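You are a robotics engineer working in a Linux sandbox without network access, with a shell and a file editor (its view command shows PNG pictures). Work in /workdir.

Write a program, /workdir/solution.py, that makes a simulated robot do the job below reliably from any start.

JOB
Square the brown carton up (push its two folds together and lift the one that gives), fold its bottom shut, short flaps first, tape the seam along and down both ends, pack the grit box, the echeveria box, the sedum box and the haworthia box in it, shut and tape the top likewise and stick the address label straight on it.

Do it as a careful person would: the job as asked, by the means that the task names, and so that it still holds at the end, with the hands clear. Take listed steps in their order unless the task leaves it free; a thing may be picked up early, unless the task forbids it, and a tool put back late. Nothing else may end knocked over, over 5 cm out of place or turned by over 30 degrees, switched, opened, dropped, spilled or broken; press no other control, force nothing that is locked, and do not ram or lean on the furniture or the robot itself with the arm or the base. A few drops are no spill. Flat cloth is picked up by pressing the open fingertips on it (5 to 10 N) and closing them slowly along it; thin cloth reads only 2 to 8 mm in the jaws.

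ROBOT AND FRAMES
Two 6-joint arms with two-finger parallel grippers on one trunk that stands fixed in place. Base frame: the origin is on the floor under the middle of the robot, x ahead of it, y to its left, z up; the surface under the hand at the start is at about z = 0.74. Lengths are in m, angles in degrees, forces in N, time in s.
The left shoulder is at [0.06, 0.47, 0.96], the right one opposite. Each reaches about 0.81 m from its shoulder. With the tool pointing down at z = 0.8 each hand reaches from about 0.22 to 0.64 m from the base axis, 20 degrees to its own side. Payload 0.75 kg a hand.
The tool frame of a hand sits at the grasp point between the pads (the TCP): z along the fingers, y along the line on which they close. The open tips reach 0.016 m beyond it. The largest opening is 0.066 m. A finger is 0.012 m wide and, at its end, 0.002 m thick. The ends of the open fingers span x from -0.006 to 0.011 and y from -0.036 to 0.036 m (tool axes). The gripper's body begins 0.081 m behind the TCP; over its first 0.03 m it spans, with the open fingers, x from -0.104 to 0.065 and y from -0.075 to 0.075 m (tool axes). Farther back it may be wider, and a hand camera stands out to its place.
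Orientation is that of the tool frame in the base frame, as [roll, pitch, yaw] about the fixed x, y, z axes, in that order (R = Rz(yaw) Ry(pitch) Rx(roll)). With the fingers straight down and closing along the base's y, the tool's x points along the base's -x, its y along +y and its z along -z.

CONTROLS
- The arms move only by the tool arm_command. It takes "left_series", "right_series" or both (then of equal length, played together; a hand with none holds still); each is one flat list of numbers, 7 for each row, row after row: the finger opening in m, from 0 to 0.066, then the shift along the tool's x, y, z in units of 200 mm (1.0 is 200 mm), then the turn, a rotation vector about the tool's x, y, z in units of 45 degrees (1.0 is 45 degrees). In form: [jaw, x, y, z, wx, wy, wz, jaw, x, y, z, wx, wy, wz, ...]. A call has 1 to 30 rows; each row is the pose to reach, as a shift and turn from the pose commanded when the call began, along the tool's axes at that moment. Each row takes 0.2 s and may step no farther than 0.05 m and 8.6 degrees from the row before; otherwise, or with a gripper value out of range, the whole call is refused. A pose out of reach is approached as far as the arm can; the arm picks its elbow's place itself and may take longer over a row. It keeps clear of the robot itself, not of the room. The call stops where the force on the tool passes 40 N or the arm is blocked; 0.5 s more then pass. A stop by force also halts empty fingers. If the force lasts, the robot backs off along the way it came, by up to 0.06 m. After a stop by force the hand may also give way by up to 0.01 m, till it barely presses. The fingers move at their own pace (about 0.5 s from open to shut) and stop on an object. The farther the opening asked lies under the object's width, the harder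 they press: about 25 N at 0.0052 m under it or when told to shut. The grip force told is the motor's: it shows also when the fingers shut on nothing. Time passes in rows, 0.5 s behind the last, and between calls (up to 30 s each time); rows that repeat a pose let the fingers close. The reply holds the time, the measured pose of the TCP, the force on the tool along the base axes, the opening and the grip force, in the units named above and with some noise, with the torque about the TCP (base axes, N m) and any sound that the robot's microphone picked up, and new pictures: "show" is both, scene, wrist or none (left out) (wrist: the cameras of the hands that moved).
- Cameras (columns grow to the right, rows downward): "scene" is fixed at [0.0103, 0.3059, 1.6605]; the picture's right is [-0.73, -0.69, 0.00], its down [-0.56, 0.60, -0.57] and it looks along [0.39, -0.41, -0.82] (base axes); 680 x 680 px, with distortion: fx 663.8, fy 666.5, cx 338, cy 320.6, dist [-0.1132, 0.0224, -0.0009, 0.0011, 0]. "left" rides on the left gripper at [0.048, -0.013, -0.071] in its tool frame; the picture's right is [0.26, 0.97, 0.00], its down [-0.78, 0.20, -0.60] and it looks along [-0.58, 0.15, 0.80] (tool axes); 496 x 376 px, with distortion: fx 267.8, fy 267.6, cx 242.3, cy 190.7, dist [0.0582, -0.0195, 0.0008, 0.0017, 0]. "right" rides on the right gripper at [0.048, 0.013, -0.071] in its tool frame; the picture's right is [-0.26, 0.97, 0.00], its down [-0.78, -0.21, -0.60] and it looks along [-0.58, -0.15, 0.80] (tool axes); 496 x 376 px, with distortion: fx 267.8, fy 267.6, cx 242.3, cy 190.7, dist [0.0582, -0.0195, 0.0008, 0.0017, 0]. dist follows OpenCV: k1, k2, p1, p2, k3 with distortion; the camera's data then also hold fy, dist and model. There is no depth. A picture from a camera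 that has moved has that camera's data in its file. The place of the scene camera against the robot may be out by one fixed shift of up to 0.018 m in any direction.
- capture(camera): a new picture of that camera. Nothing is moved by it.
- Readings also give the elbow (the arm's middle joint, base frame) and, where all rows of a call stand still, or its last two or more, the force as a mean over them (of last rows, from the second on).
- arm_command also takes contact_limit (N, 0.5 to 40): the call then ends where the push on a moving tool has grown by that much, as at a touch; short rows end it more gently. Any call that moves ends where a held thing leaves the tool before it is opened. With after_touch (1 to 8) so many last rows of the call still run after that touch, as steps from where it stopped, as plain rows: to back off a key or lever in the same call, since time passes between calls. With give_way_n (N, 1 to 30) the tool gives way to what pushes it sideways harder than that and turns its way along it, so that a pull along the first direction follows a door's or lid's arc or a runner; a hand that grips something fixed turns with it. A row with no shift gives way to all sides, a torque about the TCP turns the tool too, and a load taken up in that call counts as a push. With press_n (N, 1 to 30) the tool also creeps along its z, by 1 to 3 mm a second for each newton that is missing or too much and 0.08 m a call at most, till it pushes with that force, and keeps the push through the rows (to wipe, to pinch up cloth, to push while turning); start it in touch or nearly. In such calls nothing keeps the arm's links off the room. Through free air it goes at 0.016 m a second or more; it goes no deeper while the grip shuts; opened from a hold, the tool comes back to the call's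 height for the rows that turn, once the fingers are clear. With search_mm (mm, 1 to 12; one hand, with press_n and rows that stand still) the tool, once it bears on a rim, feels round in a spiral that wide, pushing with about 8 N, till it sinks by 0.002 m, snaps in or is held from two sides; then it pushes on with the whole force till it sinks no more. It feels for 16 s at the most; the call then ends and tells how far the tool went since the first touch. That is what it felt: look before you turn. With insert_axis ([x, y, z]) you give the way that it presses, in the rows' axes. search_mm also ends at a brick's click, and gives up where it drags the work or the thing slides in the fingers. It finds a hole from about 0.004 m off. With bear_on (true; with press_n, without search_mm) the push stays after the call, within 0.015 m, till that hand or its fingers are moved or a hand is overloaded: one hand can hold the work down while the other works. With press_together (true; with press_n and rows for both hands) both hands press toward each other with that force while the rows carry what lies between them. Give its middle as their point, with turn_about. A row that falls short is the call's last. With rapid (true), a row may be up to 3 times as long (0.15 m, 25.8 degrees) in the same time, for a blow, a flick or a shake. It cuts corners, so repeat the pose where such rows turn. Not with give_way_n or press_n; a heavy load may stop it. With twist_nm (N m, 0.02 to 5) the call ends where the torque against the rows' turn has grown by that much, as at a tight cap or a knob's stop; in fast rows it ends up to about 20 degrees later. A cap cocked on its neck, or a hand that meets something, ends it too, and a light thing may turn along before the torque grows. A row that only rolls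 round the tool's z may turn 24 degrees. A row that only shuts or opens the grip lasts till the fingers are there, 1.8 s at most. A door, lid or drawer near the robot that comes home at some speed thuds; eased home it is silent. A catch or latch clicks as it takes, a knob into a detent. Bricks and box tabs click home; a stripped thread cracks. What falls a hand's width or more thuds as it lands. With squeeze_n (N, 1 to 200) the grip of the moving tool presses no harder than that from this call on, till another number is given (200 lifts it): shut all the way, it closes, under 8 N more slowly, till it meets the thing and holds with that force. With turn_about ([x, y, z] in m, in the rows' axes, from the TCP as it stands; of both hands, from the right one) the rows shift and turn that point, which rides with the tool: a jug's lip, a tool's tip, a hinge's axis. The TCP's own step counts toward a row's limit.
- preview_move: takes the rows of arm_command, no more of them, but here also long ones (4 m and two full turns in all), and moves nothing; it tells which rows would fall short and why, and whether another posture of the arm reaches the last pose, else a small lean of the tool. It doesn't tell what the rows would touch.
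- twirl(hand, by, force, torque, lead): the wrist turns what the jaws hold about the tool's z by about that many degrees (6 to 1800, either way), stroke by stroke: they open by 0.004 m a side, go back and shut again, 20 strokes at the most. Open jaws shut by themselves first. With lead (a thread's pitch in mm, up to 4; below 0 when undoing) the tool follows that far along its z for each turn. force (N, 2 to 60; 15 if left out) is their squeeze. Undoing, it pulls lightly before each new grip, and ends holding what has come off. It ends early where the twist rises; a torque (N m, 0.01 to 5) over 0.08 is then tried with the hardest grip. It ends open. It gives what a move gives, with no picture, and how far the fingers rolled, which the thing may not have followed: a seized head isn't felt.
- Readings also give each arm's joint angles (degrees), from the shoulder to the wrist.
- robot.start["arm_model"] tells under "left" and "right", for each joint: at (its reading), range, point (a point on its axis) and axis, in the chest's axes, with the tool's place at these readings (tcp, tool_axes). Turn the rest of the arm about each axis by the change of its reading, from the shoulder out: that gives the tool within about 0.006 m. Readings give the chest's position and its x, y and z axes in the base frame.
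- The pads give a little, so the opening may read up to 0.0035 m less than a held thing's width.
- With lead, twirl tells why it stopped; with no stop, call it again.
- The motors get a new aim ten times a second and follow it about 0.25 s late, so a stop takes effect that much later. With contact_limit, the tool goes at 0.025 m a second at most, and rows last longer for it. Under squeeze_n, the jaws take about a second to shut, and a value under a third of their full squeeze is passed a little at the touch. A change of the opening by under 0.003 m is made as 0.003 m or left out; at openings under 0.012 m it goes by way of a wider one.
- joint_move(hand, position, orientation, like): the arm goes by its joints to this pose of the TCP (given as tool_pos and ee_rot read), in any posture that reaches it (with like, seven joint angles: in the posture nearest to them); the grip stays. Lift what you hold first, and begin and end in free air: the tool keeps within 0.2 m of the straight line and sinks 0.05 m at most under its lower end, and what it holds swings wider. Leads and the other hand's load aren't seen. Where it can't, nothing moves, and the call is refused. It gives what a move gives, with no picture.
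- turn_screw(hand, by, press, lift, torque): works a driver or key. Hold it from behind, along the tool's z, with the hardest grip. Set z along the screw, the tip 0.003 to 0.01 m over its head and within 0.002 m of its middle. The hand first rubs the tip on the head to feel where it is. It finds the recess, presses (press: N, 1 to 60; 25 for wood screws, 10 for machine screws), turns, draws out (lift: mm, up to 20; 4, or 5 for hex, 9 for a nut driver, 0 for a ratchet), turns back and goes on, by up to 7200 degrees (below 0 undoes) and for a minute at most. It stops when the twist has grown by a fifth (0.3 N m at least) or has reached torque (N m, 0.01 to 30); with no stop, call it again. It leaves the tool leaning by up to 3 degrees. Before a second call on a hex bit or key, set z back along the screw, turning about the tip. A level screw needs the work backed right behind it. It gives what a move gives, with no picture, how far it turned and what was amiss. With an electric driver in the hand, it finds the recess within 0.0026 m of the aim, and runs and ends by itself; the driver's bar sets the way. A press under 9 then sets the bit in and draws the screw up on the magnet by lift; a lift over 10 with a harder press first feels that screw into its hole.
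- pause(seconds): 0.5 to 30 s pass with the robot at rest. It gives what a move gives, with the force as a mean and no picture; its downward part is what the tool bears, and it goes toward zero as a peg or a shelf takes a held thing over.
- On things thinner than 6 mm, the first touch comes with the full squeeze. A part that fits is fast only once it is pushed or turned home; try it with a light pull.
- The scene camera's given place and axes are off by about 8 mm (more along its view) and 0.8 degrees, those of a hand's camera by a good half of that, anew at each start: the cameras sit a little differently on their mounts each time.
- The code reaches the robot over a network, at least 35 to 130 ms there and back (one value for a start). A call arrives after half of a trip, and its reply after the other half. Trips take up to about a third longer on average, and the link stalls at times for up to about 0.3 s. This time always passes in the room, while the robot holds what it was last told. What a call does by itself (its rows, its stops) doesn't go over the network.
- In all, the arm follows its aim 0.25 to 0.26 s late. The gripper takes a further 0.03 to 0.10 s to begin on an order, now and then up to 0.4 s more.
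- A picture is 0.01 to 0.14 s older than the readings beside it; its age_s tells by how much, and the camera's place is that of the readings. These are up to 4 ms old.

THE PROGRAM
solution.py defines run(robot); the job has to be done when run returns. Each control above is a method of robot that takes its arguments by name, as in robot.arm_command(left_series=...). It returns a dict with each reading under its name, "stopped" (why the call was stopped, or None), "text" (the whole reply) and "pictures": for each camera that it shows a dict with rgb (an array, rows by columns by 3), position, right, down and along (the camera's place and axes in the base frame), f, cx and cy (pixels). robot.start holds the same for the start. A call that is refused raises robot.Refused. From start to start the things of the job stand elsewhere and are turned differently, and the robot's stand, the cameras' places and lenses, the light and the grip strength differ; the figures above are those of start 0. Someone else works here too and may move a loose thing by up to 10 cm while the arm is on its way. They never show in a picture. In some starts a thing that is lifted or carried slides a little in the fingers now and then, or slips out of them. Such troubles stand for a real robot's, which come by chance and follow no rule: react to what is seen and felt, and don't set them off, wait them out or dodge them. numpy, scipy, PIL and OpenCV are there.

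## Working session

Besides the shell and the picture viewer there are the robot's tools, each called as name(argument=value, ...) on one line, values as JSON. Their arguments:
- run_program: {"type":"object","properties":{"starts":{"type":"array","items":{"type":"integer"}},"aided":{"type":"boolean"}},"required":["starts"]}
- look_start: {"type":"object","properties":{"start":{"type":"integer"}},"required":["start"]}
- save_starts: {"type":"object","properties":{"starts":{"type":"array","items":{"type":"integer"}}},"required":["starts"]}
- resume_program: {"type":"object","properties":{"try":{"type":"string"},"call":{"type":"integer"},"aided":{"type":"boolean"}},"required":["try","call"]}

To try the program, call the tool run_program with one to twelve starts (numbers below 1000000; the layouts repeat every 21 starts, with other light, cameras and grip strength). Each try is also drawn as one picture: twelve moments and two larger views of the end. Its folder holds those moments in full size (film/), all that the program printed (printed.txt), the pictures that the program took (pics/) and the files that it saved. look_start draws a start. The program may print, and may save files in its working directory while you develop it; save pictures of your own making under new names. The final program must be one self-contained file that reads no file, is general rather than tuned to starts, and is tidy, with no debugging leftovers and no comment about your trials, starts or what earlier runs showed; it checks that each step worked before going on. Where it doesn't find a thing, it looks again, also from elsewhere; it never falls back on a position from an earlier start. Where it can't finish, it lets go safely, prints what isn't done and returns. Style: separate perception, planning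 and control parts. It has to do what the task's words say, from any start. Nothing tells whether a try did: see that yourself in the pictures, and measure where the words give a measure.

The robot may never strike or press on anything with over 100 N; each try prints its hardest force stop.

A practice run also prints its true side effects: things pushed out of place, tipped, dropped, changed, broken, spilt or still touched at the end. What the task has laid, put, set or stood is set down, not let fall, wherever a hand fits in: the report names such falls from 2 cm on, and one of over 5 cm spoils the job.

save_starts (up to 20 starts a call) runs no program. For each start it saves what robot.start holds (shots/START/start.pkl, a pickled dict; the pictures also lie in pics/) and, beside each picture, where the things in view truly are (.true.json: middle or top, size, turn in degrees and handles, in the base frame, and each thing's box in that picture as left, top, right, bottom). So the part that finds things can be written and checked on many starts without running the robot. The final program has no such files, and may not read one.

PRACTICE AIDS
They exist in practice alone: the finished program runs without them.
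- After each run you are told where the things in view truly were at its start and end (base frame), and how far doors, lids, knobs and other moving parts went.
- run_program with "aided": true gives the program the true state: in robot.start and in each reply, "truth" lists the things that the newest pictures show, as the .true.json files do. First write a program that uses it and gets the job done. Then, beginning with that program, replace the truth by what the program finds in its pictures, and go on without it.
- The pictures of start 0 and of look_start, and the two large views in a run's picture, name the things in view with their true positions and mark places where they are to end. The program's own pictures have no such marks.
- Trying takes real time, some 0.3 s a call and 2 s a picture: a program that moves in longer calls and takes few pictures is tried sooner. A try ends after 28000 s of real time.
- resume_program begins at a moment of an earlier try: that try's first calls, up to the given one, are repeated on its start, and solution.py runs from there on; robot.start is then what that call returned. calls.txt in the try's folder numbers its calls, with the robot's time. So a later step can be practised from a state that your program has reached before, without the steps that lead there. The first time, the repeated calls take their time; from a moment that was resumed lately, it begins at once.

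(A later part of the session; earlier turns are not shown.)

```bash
        self.fold_long_flaps()
        self.take_gun()
        self.see_held_gun()
        self.roll_tape()
        self.put_gun_back()
        views = self.see_carton()
        views += self.view_from("right", end_viewpoint(self.rim, self.room("right")))
        for end, where in ((0, "along the seam"), (-1, "down the left end"), (1, "down the right end")):
            share = tape_share(views, self.rim, end)
            check(share is None or share > 0.7, f"the tape does not run {where}")

    def take_label(self):
        """Peel the label off; returns the ways to go on by."""
        arms, room = self.arms, Room(self.blocks("label", "feeder", "carton"))
        self.park("right")
        self.search("label")
        self.park("right")
        ways = max((label_ways(self.things["label"], self.rim, roll) for roll in (-90, 90)),
                   key=lambda ways: merit("left", sum(ways.values(), []), room))
        self.reach("left", sum(ways.values(), []))
        arms.move(left=ways["enter"], speed=0.06)
        arms.grip("left", 0.0, rows=5)
        arms.move(left=ways["peel"], speed=0.04)
        return ways

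    def stick_label(self):
        self.centre_carton()
        arms, ways, rim = self.arms, self.take_label(), self.rim
        arms.move(left=ways["bring"], speed=0.08)
        arms.move(left=ways["lay"], speed=0.03)
        self.reach("right", [label_press(rim, 0.03, 0.03, rise=0.06), label_press(rim, -0.04, 0.03)])
        arms.move(right=[label_press(rim, 0.03, 0.03, rise=0.01), label_press(rim, 0.03, 0.03)], speed=0.05)
        arms.move(left=ways["leave"], speed=0.03)
        arms.end_trail("left")
        arms.move(right=[label_press(rim, x, 0.03, rise=rise) for x, rise in
                         ((0.03, 0.012), (0, 0.012), (0, 0), (0, 0.012), (-0.038, 0.012), (-0.038, 0),
                          (-0.038, 0.06))], speed=0.05)
        views, rim = self.see_carton(), self.rim
        label, sureness = find_label(views, poses_round(rim.at(0, LABEL_SIDE, 0), 0.04, 0.005,
                                                        rim.yaw - 90 + np.arange(-30, 31, 5)),
                                     rim.centre[2] + CARD - TABLE)
        check(sureness > 1, "the label is not on the carton")
        if abs(wrap(label.yaw - rim.yaw, 180)) < 80:
            print("The label sits askew.")


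class Job(SealingSteps):
    """The steps in their order, each tried again where it fails."""

    def steps(self):
        return [("find the things", self.survey),
                ("square the carton up", self.square),
                ("stand it bottom up", self.stand),
                ("fold the short bottom flaps", self.fold_short_flaps),
                ("shut and tape the bottom", self.seal),
                ("turn the carton over", self.turn_over),
                ("spread the top flaps", self.spread_flaps),
                *((f"pack the {name} box", partial(self.pack, name)) for name in BOX_SIZES),
                ("see where the carton stands", self.see_carton),
                ("fold the short top flaps", self.fold_short_flaps),
                ("shut and tape the top", self.seal),
                ("stick the label on", self.stick_label),
                ("take the hands away", self.park)]

    def withdraw(self):
        """Back out of whatever the hands are at, and put back what they hold."""
        for action in (self.arms.retrace, self.put_box_back, self.put_gun_back, self.park):
            try:
                action()
            except Failure as failure:
                print(f"While backing out, {failure}.")

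    def review(self):
        """See how things stand after a failure."""
        if self.carton:
            self.see_carton()
        elif "flat" in self.things:
            self.search("flat")
        if self.gun_home:
            self.search("gun")

    def attempt(self, what, step, tries=4):
        for k in range(tries):
            self.arms.trail.clear()
            try:
                if k:
                    self.review()
                step()
                return True
            except Failure as failure:
                print(f"Could not {what}: {failure}.")
                self.withdraw()
        return False


def run(robot):
    job = Job(robot)
    steps = job.steps()
    while steps and job.attempt(*steps[0]):
        del steps[0]
    print("Not done: " + "; ".join(what for what, _ in steps) + "." if steps else "The job is done.")
E
./py - <<'E'
from sub import *
sub('0_head', 'cached_property, lru_cache', 'cached_property, lru_cache, partial')
sub('3b_plans', 'END = {', 'SPREAD_FLAPS = (0, -25, 0, -40)\nEND = {')
sub('2a_camera', '''    def solve(self, views):
''', '''    def solve(self, views):
        """False if the views share too few features."""
''')
sub('2a_camera', '''                return
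            self.adjust(views, marks, tracks, coarse=tolerance > 0.005)
''', '''                return False
            self.adjust(views, marks, tracks, coarse=tolerance > 0.005)
        return True
''')
H = '/workdir/dev/harness.py'
sub(H, 'JOB = SealingSteps', '''JOB = Job
_spy('tape_share', lambda r, *a: '%s end %s views %d' % (r, a[2:3], len(a[0])))
_spy('box_share', lambda r, *a: '%s %.2f' % (a[1], r))
_spy('find_label', lambda r, *a: '%s sure %.2f true %s' % (_pose(pose_of(r[0])), r[1], [DEV.truth.get('address label', {}).get(k) for k in ('centre', 'yaw')]))
def print(*a):
    import builtins; log('!!', *a); builtins.print(DEV.n, *a)
def flow(j, first=0, last=99):
    for k, (what, step) in list(enumerate(j.steps()))[first:last]:
        DEV.stage = what; DEV.mem['step'] = k; log('==', k, what, 't=%.0f' % j.arms.reading['time'])
        if not j.attempt(what, step, getattr(DEV, 'tries', 4)): print('GAVE UP at step', k); return
    print('ALL DONE')''')
sub(H, "    return DEV.root\ndef dev_new", "    a = DEV.root.arms\n    if not hasattr(a, 'trail'): a.trail, a.heard = [], ''; DEV.root.__class__ = Job\n    return DEV.root\ndef dev_new")
sub(H, "tag=tag or _sys._getframe(1).f_code.co_name", "tag=tag or _sys._getframe(1).f_code.co_name.replace('view_from', _sys._getframe(2).f_code.co_name)")
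D = '/workdir/dev/dry.py'
sub(D, "G['Calibration'].solve = G['Calibration'].balance = lambda *a: None", "G['Calibration'].solve = G['Calibration'].balance = lambda *a: True")
sub(D, "exec(open(", "G['tape_share'] = G['box_share'] = lambda *a: 1; G['find_label'] = lambda v, p, h: (Block(vec(0, 0, 0), G['rz'](p[len(p) // 2][2]), G['LABEL']), 2); G['CardCover'].__init__ = lambda *a: None; G['CardCover'].score = lambda *a: 0\nexec(open(")
E
cat dev/dry_more.py; cat > tmp/e.py <<'E'
def trial(robot):
    DEV.tries = 3; flow(dev_new(robot))
E
for l in 0 3 5 8 13 19 20; do ./go $l 6; done
```

```text
_pose0 = G['Arms'].pose
G['Arms'].pose = lambda s, h: s.state[h].goal or _pose0(s, h)
   MOCK: arms 24 mm apart after call 398
747 ALL DONE
747 end at call 747 real 17 s
dry run ok, calls up to 747
   MOCK: arms 24 mm apart after call 400
752 ALL DONE
752 end at call 752 real 17 s
dry run ok, calls up to 752
   MOCK: arms 24 mm apart after call 399
747 ALL DONE
747 end at call 747 real 16 s
dry run ok, calls up to 747
   MOCK: arms 24 mm apart after call 412
763 ALL DONE
763 end at call 763 real 18 s
dry run ok, calls up to 763
   MOCK: arms 24 mm apart after call 420
768 ALL DONE
768 end at call 768 real 18 s
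dry run ok, calls up to 768
   MOCK: arms 24 mm apart after call 413
764 ALL DONE
764 end at call 764 real 17 s
dry run ok, calls up to 764
   MOCK: arms 24 mm apart after call 418
767 ALL DONE
767 end at call 767 real 18 s
dry run ok, calls up to 767
```

```bash
cd /workdir && wc -l src/* && ls runs | tail -20 && cat tmp/e.py
```

```text
    25 src/0_head.py
   194 src/1_geometry.py
   218 src/2a_camera.py
    85 src/2b_things.py
   141 src/2c_matching.py
   244 src/2d_finding.py
   205 src/3a_body.py
   423 src/3b_plans.py
   102 src/3c_boxes.py
   280 src/4_control.py
   670 src/5_job.py
  2587 total
053_start6
053_start7
053_start9
054_start10
055_start10
056_start10
057_start10
058_start10
059_start10
060_start10
061_start10
062_start10
063_start10
064_start10
065_start10
066_start10
067_start10
068_start10
069_start10
070_start10
def trial(robot):
    DEV.tries = 3; flow(dev_new(robot))
```

```bash
cd /workdir && cat src/5_job.py
```

```text
# ----------------------------------------------------------------------------
# The job
# ----------------------------------------------------------------------------

def check(condition, trouble):
    if not condition:
        raise Failure(trouble)


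class Worker:
    """Moving about, looking, and keeping track of the things."""

    def __init__(self, robot):
        self.arms = Arms(robot, Calibration())
        self.scene = Scene()

    @property
    def things(self):
        return self.scene.things

    @property
    def carton(self):
        return self.scene.carton

    @property
    def rim(self):
        return self.scene.carton.rim

    def set_flaps(self, angles):
        self.scene.carton = self.carton.with_flaps(angles)

    def blocks(self, *without):
        unknown = [] if self.scene.table else [Block(vec(0.5, 0, 0.78), np.eye(3), vec(0.6, 1.6, 0.08))]
        return BACKDROP + unknown + self.scene.blocks(*without)

    def room(self, hand):
        return Room(self.blocks(), self.arms.spheres(OTHER[hand]))

    def idle(self, hands=HANDS):
        """Those of the hands that neither hold nor press on anything."""
        return [hand for hand in hands
                if not self.arms.load[hand].weight and not self.arms.goal(hand).push.any()]

    def reach(self, hand, way, *without, shoo=False):
        """Bring the hand to the start of the way, in the posture that follows it best.
        With `shoo`, the other hand makes room for it."""
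        q, comfort = best_posture(hand, way)
        check(comfort > -9, f"the {hand} arm cannot follow its way from {np.round(way[0].p, 2)}")
        if way[0].jaw != self.arms.goal(hand).jaw:
            self.arms.grip(hand, way[0].jaw, rows=1)
        other = self.arms.spheres(OTHER[hand])
        if shoo and Room([], other).gap(*self.arms.spheres(hand, q), table=False) < 0.02:
            self.park(OTHER[hand])
        self.arms.travel(hand, q, self.blocks(*without))

    def park(self, *hands):
        for hand in self.idle(hands or HANDS):
            if np.abs(self.arms.state[hand].q - PARKED[hand]).max() > 5:
                self.arms.travel(hand, PARKED[hand], self.blocks())

    def view_from(self, hand, goal):
        """The hand's view from a pose, in a list that is empty where there is no such pose."""
        if goal is None:
            return []
        self.reach(hand, [goal], shoo=True)
        return [self.arms.view(hand)]

    def look_at(self, target, aside=0):
        """Views of a place from the idle hands and from the scene camera."""
        views = []
        for hand in self.idle():
            room = Room(self.blocks()) if self.idle([OTHER[hand]]) else self.room(hand)
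            views += self.view_from(hand, best_viewpoint(hand, target, aside, room))
        return views + [self.arms.view("scene")]

    def overview(self, turn=0):
        """Views of the whole table."""
        views = []
        for hand, x, y, azimuth, dip, distance in OVERVIEWS:
            self.park(OTHER[hand])
            goal = viewpoint(vec(x, y, TABLE), azimuth + turn, dip, distance)
            if self.idle([hand]) and merit(hand, [goal], self.room(hand)) > 0:
                views += self.view_from(hand, goal)
        self.park()
        return views + [self.arms.view("scene")]

    def survey(self):
        """Calibrate the arms and the cameras, and find everything."""
        arms, scene = self.arms, self.scene
        self.park()
        views = [arms.view("scene")]
        for hand in HANDS:
            for q in SURVEY[hand]:
                arms.travel(hand, vec(*q), self.blocks())
                views.append(arms.view(hand))
            self.park(hand)
        check(arms.calibration.solve(views), "the pictures share too few features to calibrate by")
        arms.calibration.balance(views)
        for hand in HANDS:
            arms.rest_here(hand)
        views += self.overview()
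        scene.table = find_table(views)
        for name in ("flat", "gun", "label", *reversed(BOX_SIZES)):
            if not scene.find(name, views):
                self.search(name)

    def search(self, name):
        """Look for a thing round its last place, and then all over the table."""
        if name in self.things:
            views = self.look_at(self.things[name].centre)
            if self.scene.find(name, self.scene.uncluttered(views), 0.13):
                return
        for turn in (0, 25, -25):
            if self.scene.find(name, self.scene.uncluttered(self.overview(turn))):
                return
        raise Failure(f"the {name} cannot be found")

    def see_carton(self, *others):
        """Find the carton as it is thought to be, or in one of the other states."""
        for aside in (0, 30, -30):
            views = self.look_at(vec(*self.carton.pose[:2], TABLE + 0.1), aside)
            carton, sureness = max((find_carton(views, carton) for carton in (self.carton, *others)),
                                   key=lambda found: CardCover(views).score(found[0].plates()))
            if sureness > 1:
                self.scene.carton = carton
                self.scene.update(views)
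                return views
        raise Failure("the carton cannot be found")

    def approach(self, hand, name, way):
        """Bring the hand to the way's start and look at the thing from there.
        False if the thing is no longer where the way was planned for."""
        self.reach(hand, way)
        planned, views = self.things[name], self.scene.uncluttered([self.arms.view(hand)])
        seen, sureness = self.scene.refit(name, views)
        if sureness > 1 and is_near(pose_of(seen), pose_of(planned), 0.012, 10):
            self.things[name] = seen
            return True
        self.search(name)
        if not is_near(pose_of(self.things[name]), pose_of(planned), 0.008, 6):
            return False
        self.park(OTHER[hand])
        self.reach(hand, way)
        return True

    def holds(self, hand, width):
        return width - 0.006 < self.arms.opening(hand) < min(width + 0.012, OPEN - 0.004)

    def let_go(self, hand, *way, jaw=OPEN):
        self.arms.grip(hand, jaw)
        self.arms.load[hand] = Load()
        self.arms.end_trail(hand)
        self.arms.move(**{hand: [replace(goal, jaw=jaw) for goal in way]}, speed=0.1)
        self.arms.end_trail(hand)


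class BoxSteps(Worker):
    """Putting boxes aside and packing them."""
    held_box = None         # the hand, the name and the grasp

    def boxes(self):
        return [name for name in BOX_SIZES if name in self.things]

    def take_box(self, hand, name, grasp):
        """Lift the box; False if it was not where it had been, or did not stay in the fingers."""
        arms = self.arms
        self.park(OTHER[hand])
        if not self.approach(hand, name, grasp.way(self.things[name])):
            return False
        box = self.things[name]
        way = grasp.way(box)
        arms.move(**{hand: way}, speed=0.08)
        if arms.grip(hand, 0.0, BOX_SQUEEZE, 6) > box.size[1] - 0.008:
            held = grasp.held(box.size)
            arms.load[hand] = Load(1.2, held.centre, outline=held.lattice())
            self.held_box = hand, name, grasp
            arms.end_trail(hand)
            arms.move(**{hand: replace(way[0], jaw=0.0)}, speed=0.08)
            arms.end_trail(hand)
            if self.holds(hand, box.size[1]):
                return True
        self.held_box = None
        self.let_go(hand, way[0])
        self.search(name)
        return False

    def put_box(self, way, jaw=OPEN):
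        """Set the held box down at the way's end; False if it was lost before."""
        hand, name, _ = self.held_box
        arms, way, width = self.arms, [replace(goal, jaw=0.0) for goal in way], self.things[name].size[1]
        self.reach(hand, way, name)
        if self.holds(hand, width):
            arms.move(**{hand: way[:-1]}, speed=0.1)
            arms.move(**{hand: way[-1].shifted(-0.002 * UP)}, speed=0.05)
            check(arms.lag(hand)[2] > -0.015, f"the {name} box does not go down to its place")
        else:
            way = way[:1] * 2
        held, self.held_box = self.holds(hand, width), None
        self.let_go(hand, *way[-2::-1], jaw=jaw)
        return held

    def put_box_back(self):
        if self.held_box:
            _, name, grasp = self.held_box
            self.put_box(grasp.settled().way(self.things[name]))

    def transfer(self, name, spots, obstacles):
        """Take a box to the best of the rated spots; False if no hand can."""
        plan = best_transfer(self.things[name], spots, Room(obstacles))
        if plan is not None and self.take_box(plan[0], name, plan[1]):
            if self.put_box(plan[1].settled().way(plan[2])):
                self.things[name] = plan[2]
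            else:
                self.search(name)
        return plan is not None

    def put_one_aside(self, area):
        """Take one box out of the area, or from where the carton will bar it; False if none is there."""
        later = Carton("upright", pose_of(WORK_PLACE), 0, SPREAD_FLAPS).plates()
        for name in self.boxes():
            box, others = self.things[name], self.blocks(name, "flat", "carton")
            if (clash(area, [box], 0.005)
                    or not any(rated_grasps(hand, box, MOVING_GRASPS, Room(others + later))
                               for hand in HANDS)):
                for barred in (self.blocks(name, "flat") + area + later, self.blocks(name) + [box]):
                    if self.transfer(name, spare_spots(box, self.scene.table, Room(barred)),
                                     self.blocks(name)):
                        return True
        return False

    def clear(self, area):
        for _ in range(6):
            if not clash(area, [self.things[name] for name in self.boxes()], 0.005):
                return
            self.put_one_aside(area)
        raise Failure("a box stays in the way")

    def pack(self, name):
        for _ in range(6):
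            box, others = self.things[name], self.blocks(name)
            grasps = rated_grasps("right", box, PACKING_GRASPS, Room(others))
            if not grasps:
                check(self.transfer(name, handover_spots(box.size, self.scene.table, Room(others)), others)
                      or self.transfer(name, spare_spots(box, self.scene.table, Room(others)), others),
                      f"no hand can take the {name} box")
            elif self.take_box("right", name, grasps[0][1]):
                held = grasps[0][1].held(box.size)
                way = packing_way(self.rim, list(BOX_SIZES).index(name), held)
                self.put_box(way, box.size[1] + 0.008)
                if self.is_packed(name, way[-1].p + way[-1].R @ held.centre):
                    del self.things[name]
                    return
                self.search(name)
        raise Failure(f"the {name} box could not be packed")

    def is_packed(self, name, centre):
        place = standing_at((*centre[:2], self.rim.yaw), self.things[name].size)
        if box_share([self.arms.view("right")], name, place) > 0.3:
            return True
        above = viewpoint(self.rim.at(0, 0, -0.05), self.rim.yaw + 90, 82, 0.28, 24)
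        return box_share(self.view_from("right", above), name, place) > 0.2


class CartonSteps(BoxSteps):
    """Squaring, folding and turning the carton."""

    def begin(self, **ways):
        """Bring the hands to the starts of their ways, and see that the carton has stayed."""
        for k, (hand, way) in enumerate(ways.items()):
            self.reach(hand, way, shoo=k == 0)
        seen, sureness = find_carton([self.arms.view(name) for name in (*ways, "scene")],
                                     self.carton, rigid=True)
        check(sureness < 1 or is_near(seen.pose, self.carton.pose, 0.02, 8), "the carton has moved")

    def place_flat(self):
        """Clear the table's middle and draw the flat carton there."""
        for _ in range(12):
            flat = self.things["flat"]
            place = squaring_place(flat, gun_blocks(self.things["gun"]) + [feeder_of(self.things["label"])],
                                   [self.things[name] for name in self.boxes()])
            if place is None:
                break
            if self.put_one_aside([squaring_lane(place), *slide_track(flat, place), *WORK_AREA]):
                continue
            if place is flat:
                return
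            legs = sliding_legs(flat, place)
            self.park("left")
            self.reach("right", goals_of(legs, "right"))
            if self.flat_has_stayed():
                self.arms.perform(legs)
                self.things["flat"] = place
            self.search("flat")
        raise Failure("there is no room to square the carton")

    def flat_has_stayed(self):
        seen, sureness = self.scene.refit("flat", [self.arms.view(name) for name in (*HANDS, "scene")])
        return sureness < 1 or is_near(pose_of(seen), pose_of(self.things["flat"]), 0.012, 5)

    def open_flat(self, jaw, force):
        """Push the folds together and lift the right one upright, if it gives."""
        arms = self.arms
        self.place_flat()
        base = lower_wall(self.things["flat"])
        legs = pushing_legs(base, jaw)
        self.reach("left", goals_of(legs, "left"), shoo=True)
        self.reach("right", goals_of(legs, "right") + overbending_way(base, 20, 140))
        if not self.flat_has_stayed():
            self.search("flat")
            return
        arms.perform(legs)
        tips = [(arms.pose(hand).tip - base.centre) @ base.R for hand in HANDS]
        base = replace(base, centre=base.at((tips[0][0] + tips[1][0] - WIDTH) / 2, 0, 0))
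        span = norm(tips[1] - tips[0])
        if span > FLAT[0] - 0.008:
            arms.move(**lifting_leg(base, jaw, (5, 6, 6.5, 7, 12, 20, 28), force))
        shortening = span - norm(arms.pose("right").tip - arms.pose("left").tip)
        if 0.006 < shortening < 0.035:
            arms.move(**lifting_leg(base, jaw, (34, 40, 48, 55, 60, 70, 78, 84, 90)))
            del self.things["flat"]
            self.scene.carton = Carton("lying", pose_of(base))
        else:
            arms.move(left=fold_stop(base, 0, jaw), right=fold_pusher(base, 0.27, 0.012, 0), speed=0.03)
            arms.move(right=[fold_pusher(base, 0.285, z, 0) for z in (0.012, 0.09)], speed=0.06)
        arms.move(left=[fold_stop(base, 0, jaw).shifted(base.way(-back, 0, rise))
                        for back, rise in ((0.012, 0.002), (0.02, 0.015), (0.1, 0.12))], speed=0.08)
        self.park("left")
        if self.carton is None:
            self.search("flat")
        else:
            self.overbend(base, 100, 140)

    def overbend(self, base, start, most):
        arms, way = self.arms, overbending_way(base, start, most)
        arms.move(right=way, speed=0.03)
        arms.pause(12)
        off = fold_lifter(base, min(start, 85)).shifted(0.01 * UP)
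        arms.move(right=way[-2::-1] + [off, off.shifted(base.way(0.04, 0, 0.05))], speed=0.04)
< truncated lines 339-347 >
... 6:
            base = Block(vec(*self.carton.pose[:2], TABLE), rz(self.carton.pose[2]), np.zeros(3))
            base = replace(base, centre=base.at(-WIDTH / 2 * sin(self.carton.skew), 0, 0))
            start = 85 - self.carton.skew
            beside = fold_lifter(base, start).shifted(base.way(0.04, 0, 0.05))
            self.begin(right=[beside] + overbending_way(base, start, 146))
            self.overbend(base, start, 146)
        check(abs(self.carton.skew) < 10, "the carton is not square")

    def stand(self):
        if self.carton.stance != "lying":
            return
        self.clear(WORK_AREA)
        arms, lying = self.arms, self.carton
        enter, carry, leave = standing_ways(self.rim, WORK_PLACE)
        self.park("left")
        self.begin(right=enter + carry + leave)
        arms.move(right=enter[1:], speed=0.08)
        check(arms.grip("right", 0.0) > 0.001, "the fingers have missed the carton's wall")
        arms.move(right=carry[:-1], speed=0.08, spin=25)
        arms.move(right=carry[-1], speed=0.03)
        self.scene.carton = Carton("bottom up", pose_of(WORK_PLACE), lying.skew)
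        self.let_go("right", *leave, jaw=0.03)
        self.see_carton(lying)
        check(self.carton.stance != "lying", "the carton does not stand")

    def centre_carton(self):
        """Slide the standing carton back to the work place, if it has left that."""
        place = pose_of(WORK_PLACE)
        if is_near(self.carton.pose, place, 0.022, 8):
            return
        self.clear(WORK_AREA)
        ways = {hand: shifting_way(hand, self.carton.pose, place, Room(self.blocks("carton")))
                for hand in HANDS}
        self.begin(**ways)
        self.arms.move(**ways, speed=0.04, spin=15)
        self.scene.carton = replace(self.carton, pose=place)
        self.see_carton()
        check(is_near(self.carton.pose, place, 0.025, 10), "the carton is not at the work place")

    def fold_short_flaps(self):
        if max(self.carton.flaps[FAR], self.carton.flaps[NEAR]) > 30:
            return
        self.centre_carton()
        arms, most = self.arms, 126 if self.carton.stance == "upright" else 135
        ways = {hand: short_flap_way(self.rim, hand, most) for hand in HANDS}
        self.begin(**ways)
        arms.move(**{hand: ways[hand][1] for hand in HANDS})
        arms.move(**{hand: ways[hand][2:-3] for hand in HANDS}, speed=0.06)
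        arms.pause(10)
        arms.move(**{hand: ways[hand][-3:] for hand in HANDS}, speed=0.06)
        self.set_flaps({RIGHT: 75, LEFT: 75})
        self.see_carton()
        check(min(self.carton.flaps[RIGHT], self.carton.flaps[LEFT]) > 50, "a short flap still stands up")

    def fold_far_flap(self):
        """Ends with the left hand holding that flap over the short ones."""
        arms, rim, start = self.arms, self.rim, self.carton.flaps[FAR]
        enter = [flap_pinch(rim, start, 0.05, back) for back in (0.07, 0)]
        fold = [flap_pinch(rim, angle, 0.0) for angle in np.linspace(start, 39, 5)]
        further = [flap_pinch(rim, angle, 0.0) for angle in (52, 65)]
        wedge = wedge_way(rim)[:3 if max(start, self.carton.flaps[NEAR]) < 30 else 1]
        self.begin(left=enter + fold + further, right=wedge)
        arms.move(left=enter, speed=0.06)
        arms.move(right=wedge, speed=0.06)
        check(arms.grip("left", 0.0) > 0.001, "the fingers have missed the far flap")
        arms.move(left=fold, speed=0.04, spin=20)
        arms.move(right=wedge[::-1], speed=0.08)
        arms.move(left=further, speed=0.04, spin=20)
        self.set_flaps({FAR: 65})

    def fold_near_flap(self):
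        """Ends with the right hand holding that flap down, and the left one free."""
        arms, rim, pinch = self.arms, self.rim, self.arms.goal("left")
        near = near_flap_way(rim, self.carton.flaps[NEAR])
        self.reach("right", near)
        arms.move(right=near[1])
        arms.move(right=near[2:-1], left=[against(pinch, goal) for goal in near[2:-1]], speed=0.05)
        arms.move(left=flap_pinch(rim, 42, 0.0), spin=20)
        self.let_go("left", flap_pinch(rim, 42, 0.02, 0.07), jaw=0.02)
        self.set_flaps({FAR: 40, NEAR: 90})
        return near[-1]

    def fold_long_flaps(self):
        """Ends with the left hand holding both flaps down."""
        arms, away = self.arms, None
        self.centre_carton()
        if min(self.carton.flaps[FAR], self.carton.flaps[NEAR]) < 30:
            self.fold_far_flap()
            away = self.fold_near_flap()
        press = seam_press_way(self.rim)
        self.reach("left", press + steady_way(self.rim), shoo=True)
        arms.move(left=press, speed=0.08)
        if away:
            arms.move(right=away)
        self.set_flaps(dict.fromkeys(range(4), 90))
        views = self.look_at(self.rim.at(0, 0, -0.03)) + [arms.view("left")]
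        seen, sureness = find_carton(views, self.carton)
        check(arms.lag("left")[2] > -0.012 and min(seen.flaps) > 60, "the flaps do not lie flat")
        if sureness > 1:
            self.scene.carton = replace(self.carton, pose=seen.pose)

    def turn_over(self):
        if self.carton.stance != "bottom up":
            return
        self.centre_carton()
        self.clear(WORK_AREA)
        ways, before = turning_ways(self.rim, WORK_PLACE), self.carton
        self.begin(**{hand: [goal for way in ways.values() for goal in way[hand]] for hand in HANDS})
        for name, way in ways.items():
            self.arms.move(**way, speed=0.025 if name in ("clamp", "down") else 0.07, spin=30)
        self.scene.carton = Carton("upright", pose_of(WORK_PLACE))
        views = self.see_carton()
        if tape_share(views, self.rim, -1, np.linspace(0.065, 0.085, 4)) == 0:
            self.scene.carton = replace(before, pose=self.carton.pose)
            raise Failure("the carton has not turned over")

    def spread_flaps(self):
        self.centre_carton()
        arms, ways = self.arms, {hand: spreading_way(self.rim, hand) for hand in HANDS}
        self.begin(**ways)
        arms.move(**{hand: ways[hand][1] for hand in HANDS}, speed=0.08)
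        arms.lead(6, **{hand: ways[hand][2:-2] for hand in HANDS})
        arms.pause(5)
        arms.move(**{hand: ways[hand][-2:] for hand in HANDS}, speed=0.06)
        self.scene.carton = replace(self.carton, flaps=SPREAD_FLAPS)
        self.see_carton()
        check(self.carton.flaps[FAR] < -8 and self.carton.flaps[NEAR] < -25, "a long flap still stands up")


class SealingSteps(CartonSteps):
    """Taping and labelling."""
    held_gun = None         # in the tool's axes
    gun_home = None

    def take_gun(self):
        arms = self.arms
        for _ in range(4):
            if self.approach("right", "gun", gun_lift(gun_grip(self.things["gun"]))[::-1]):
                up = gun_lift(gun_grip(self.things["gun"]))
                arms.move(right=up[::-1], speed=0.08)
                arms.grip("right", 0.0, rows=5)
                if self.holds("right", 0.022):
                    break
                self.let_go("right", *up[1:], jaw=0.045)
                self.search("gun")
        else:
            raise Failure("the fingers do not get hold of the tape gun")
        self.gun_home = self.gun_home or self.things["gun"]
        self.hold_gun(gripped_gun())
        arms.end_trail("right")
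        arms.move(right=[replace(goal, jaw=0.0) for goal in up], speed=0.04)

    def hold_gun(self, held):
        self.held_gun = held
        outline = np.vstack([block.lattice(0.07) for block in gun_blocks(held)])
        self.arms.load["right"] = Load(GUN_WEIGHT, held.at(*GUN_CENTRE), held.at(*ROLLER), outline)

    def check_gun(self):
        if not self.holds("right", 0.022):
            self.held_gun, self.arms.load["right"] = None, Load()
            raise Failure("the tape gun has left the hand")

    def see_held_gun(self):
        """Hold the gun up beside the carton and see how it sits in the fingers."""
        self.check_gun()
        self.arms.glide("right", gun_goal(self.held_gun, self.rim, *TAPING["bring"][0]), self.blocks("gun"))
        self.check_gun()
        views = [self.arms.view(name) for name in ("left", "scene")]
        held, sureness = find_held_gun(views, self.arms.pose("right"), gripped_gun())
        if sureness > 1:
            self.hold_gun(held)

    def roll(self, lane, stretch, speed=0.04):
        self.arms.move(right=gun_way(self.held_gun, lane, *TAPING[stretch]), speed=speed, spin=20)
        self.check_gun()

    def roll_and_feel(self, lane, stretch):
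        """Roll, and return the lane as it lies by the face that the roller has come to press on."""
        self.roll(lane, stretch)
        goal, moved = self.arms.goal("right"), 0.0
        along = unit(goal.push)
        for _ in range(3):
            step = np.clip(moved - self.arms.lag("right") @ along, -0.015, 0.02) - moved
            if abs(step) < 0.002:
                break
            moved += step
            self.arms.move(right=replace(goal, p=goal.p + moved * along), speed=0.03)
        return replace(lane, centre=lane.centre + moved * along)

    def put_gun_back(self):
        if self.held_gun is None:
            return
        self.see_held_gun()
        arms, up = self.arms, gun_lift(carrying(self.held_gun, self.gun_home))
        arms.glide("right", up[-1], self.blocks("gun"))
        arms.move(right=up[:0:-1], speed=0.08)
        arms.move(right=up[0], speed=0.02)
        self.check_gun()
        self.things["gun"], self.gun_home, self.held_gun = self.gun_home, None, None
        self.let_go("right", *up[1:], jaw=0.045)

    def roll_tape(self):
        """Begins with the left hand holding the flaps down."""
        arms, rim = self.arms, self.rim
        pressed, steady = arms.goal("left"), steady_way(rim)
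        self.roll(rim, "bring", 0.12)
        lane = self.roll_and_feel(rim, "start")
        lane = self.roll_and_feel(lane, "climb")
        self.roll(lane, "first half")
        arms.move(left=[pressed.shifted(0.02 * UP), pressed.shifted(rim.way(-0.02, 0.06, 0.03), jaw=0.0)]
                  + steady, speed=0.08)
        lane = self.roll_and_feel(lane, "second half")
        self.roll(lane, "descend")
        arms.heard = ""
        self.roll(lane, "cut")
        if "snap" not in arms.heard:
            self.roll(lane, "cut deeper")
        self.roll(lane, "leave", 0.1)
        arms.move(left=steady[::-1], speed=0.08)
        arms.trail.clear()

    def seal(self):
        self.fold_long_flaps()
        self.take_gun()
        self.see_held_gun()
        self.roll_tape()
        self.put_gun_back()
        views = self.see_carton()
        views += self.view_from("right", end_viewpoint(self.rim, self.room("right")))
        for end, where in ((0, "along the seam"), (-1, "down the left end"), (1, "down the right end")):
            share = tape_share(views, self.rim, end)
            check(share is None or share > 0.7, f"the tape does not run {where}")

    def take_label(self):
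        """Peel the label off; returns the ways to go on by."""
        arms, room = self.arms, Room(self.blocks("label", "feeder", "carton"))
        self.park("right")
        self.search("label")
        self.park("right")
        ways = max((label_ways(self.things["label"], self.rim, roll) for roll in (-90, 90)),
                   key=lambda ways: merit("left", sum(ways.values(), []), room))
        self.reach("left", sum(ways.values(), []))
        arms.move(left=ways["enter"], speed=0.06)
        arms.grip("left", 0.0, rows=5)
        arms.move(left=ways["peel"], speed=0.04)
        return ways

    def stick_label(self):
        self.centre_carton()
        arms, ways, rim = self.arms, self.take_label(), self.rim
        arms.move(left=ways["bring"], speed=0.08)
        arms.move(left=ways["lay"], speed=0.03)
        self.reach("right", [label_press(rim, 0.03, 0.03, rise=0.06), label_press(rim, -0.04, 0.03)])
        arms.move(right=[label_press(rim, 0.03, 0.03, rise=0.01), label_press(rim, 0.03, 0.03)], speed=0.05)
        arms.move(left=ways["leave"], speed=0.03)
        arms.end_trail("left")
        arms.move(right=[label_press(rim, x, 0.03, rise=rise) for x, rise in
                         ((0.03, 0.012), (0, 0.012), (0, 0), (0, 0.012), (-0.038, 0.012), (-0.038, 0),
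                          (-0.038, 0.06))], speed=0.05)
        views, rim = self.see_carton(), self.rim
        label, sureness = find_label(views, poses_round(rim.at(0, LABEL_SIDE, 0), 0.04, 0.005,
                                                        rim.yaw - 90 + np.arange(-30, 31, 5)),
                                     rim.centre[2] + CARD - TABLE)
        check(sureness > 1, "the label is not on the carton")
        if abs(wrap(label.yaw - rim.yaw, 180)) < 80:
            print("The label sits askew.")


class Job(SealingSteps):
    """The steps in their order, each tried again where it fails."""

    def steps(self):
        return [("find the things", self.survey),
                ("square the carton up", self.square),
                ("stand it bottom up", self.stand),
                ("fold the short bottom flaps", self.fold_short_flaps),
                ("shut and tape the bottom", self.seal),
                ("turn the carton over", self.turn_over),
                ("spread the top flaps", self.spread_flaps),
                *((f"pack the {name} box", partial(self.pack, name)) for name in BOX_SIZES),
                ("see where the carton stands", self.see_carton),
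                ("fold the short top flaps", self.fold_short_flaps),
                ("shut and tape the top", self.seal),
                ("stick the label on", self.stick_label),
                ("take the hands away", self.park)]

    def withdraw(self):
        """Back out of whatever the hands are at, and put back what they hold."""
        for action in (self.arms.retrace, self.put_box_back, self.put_gun_back, self.park):
            try:
                action()
            except Failure as failure:
                print(f"While backing out, {failure}.")

    def review(self):
        """See how things stand after a failure."""
        if self.carton:
            self.see_carton()
        elif "flat" in self.things:
            self.search("flat")
        if self.gun_home:
            self.search("gun")

    def attempt(self, what, step, tries=4):
        for k in range(tries):
            self.arms.trail.clear()
            try:
                if k:
                    self.review()
                step()
                return True
            except Failure as failure:
                print(f"Could not {what}: {failure}.")
                self.withdraw()
        return False


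def run(robot):
    job = Job(robot)
    steps = job.steps()
    while steps and job.attempt(*steps[0]):
        del steps[0]
    print("Not done: " + "; ".join(what for what, _ in steps) + "." if steps else "The job is done.")
```

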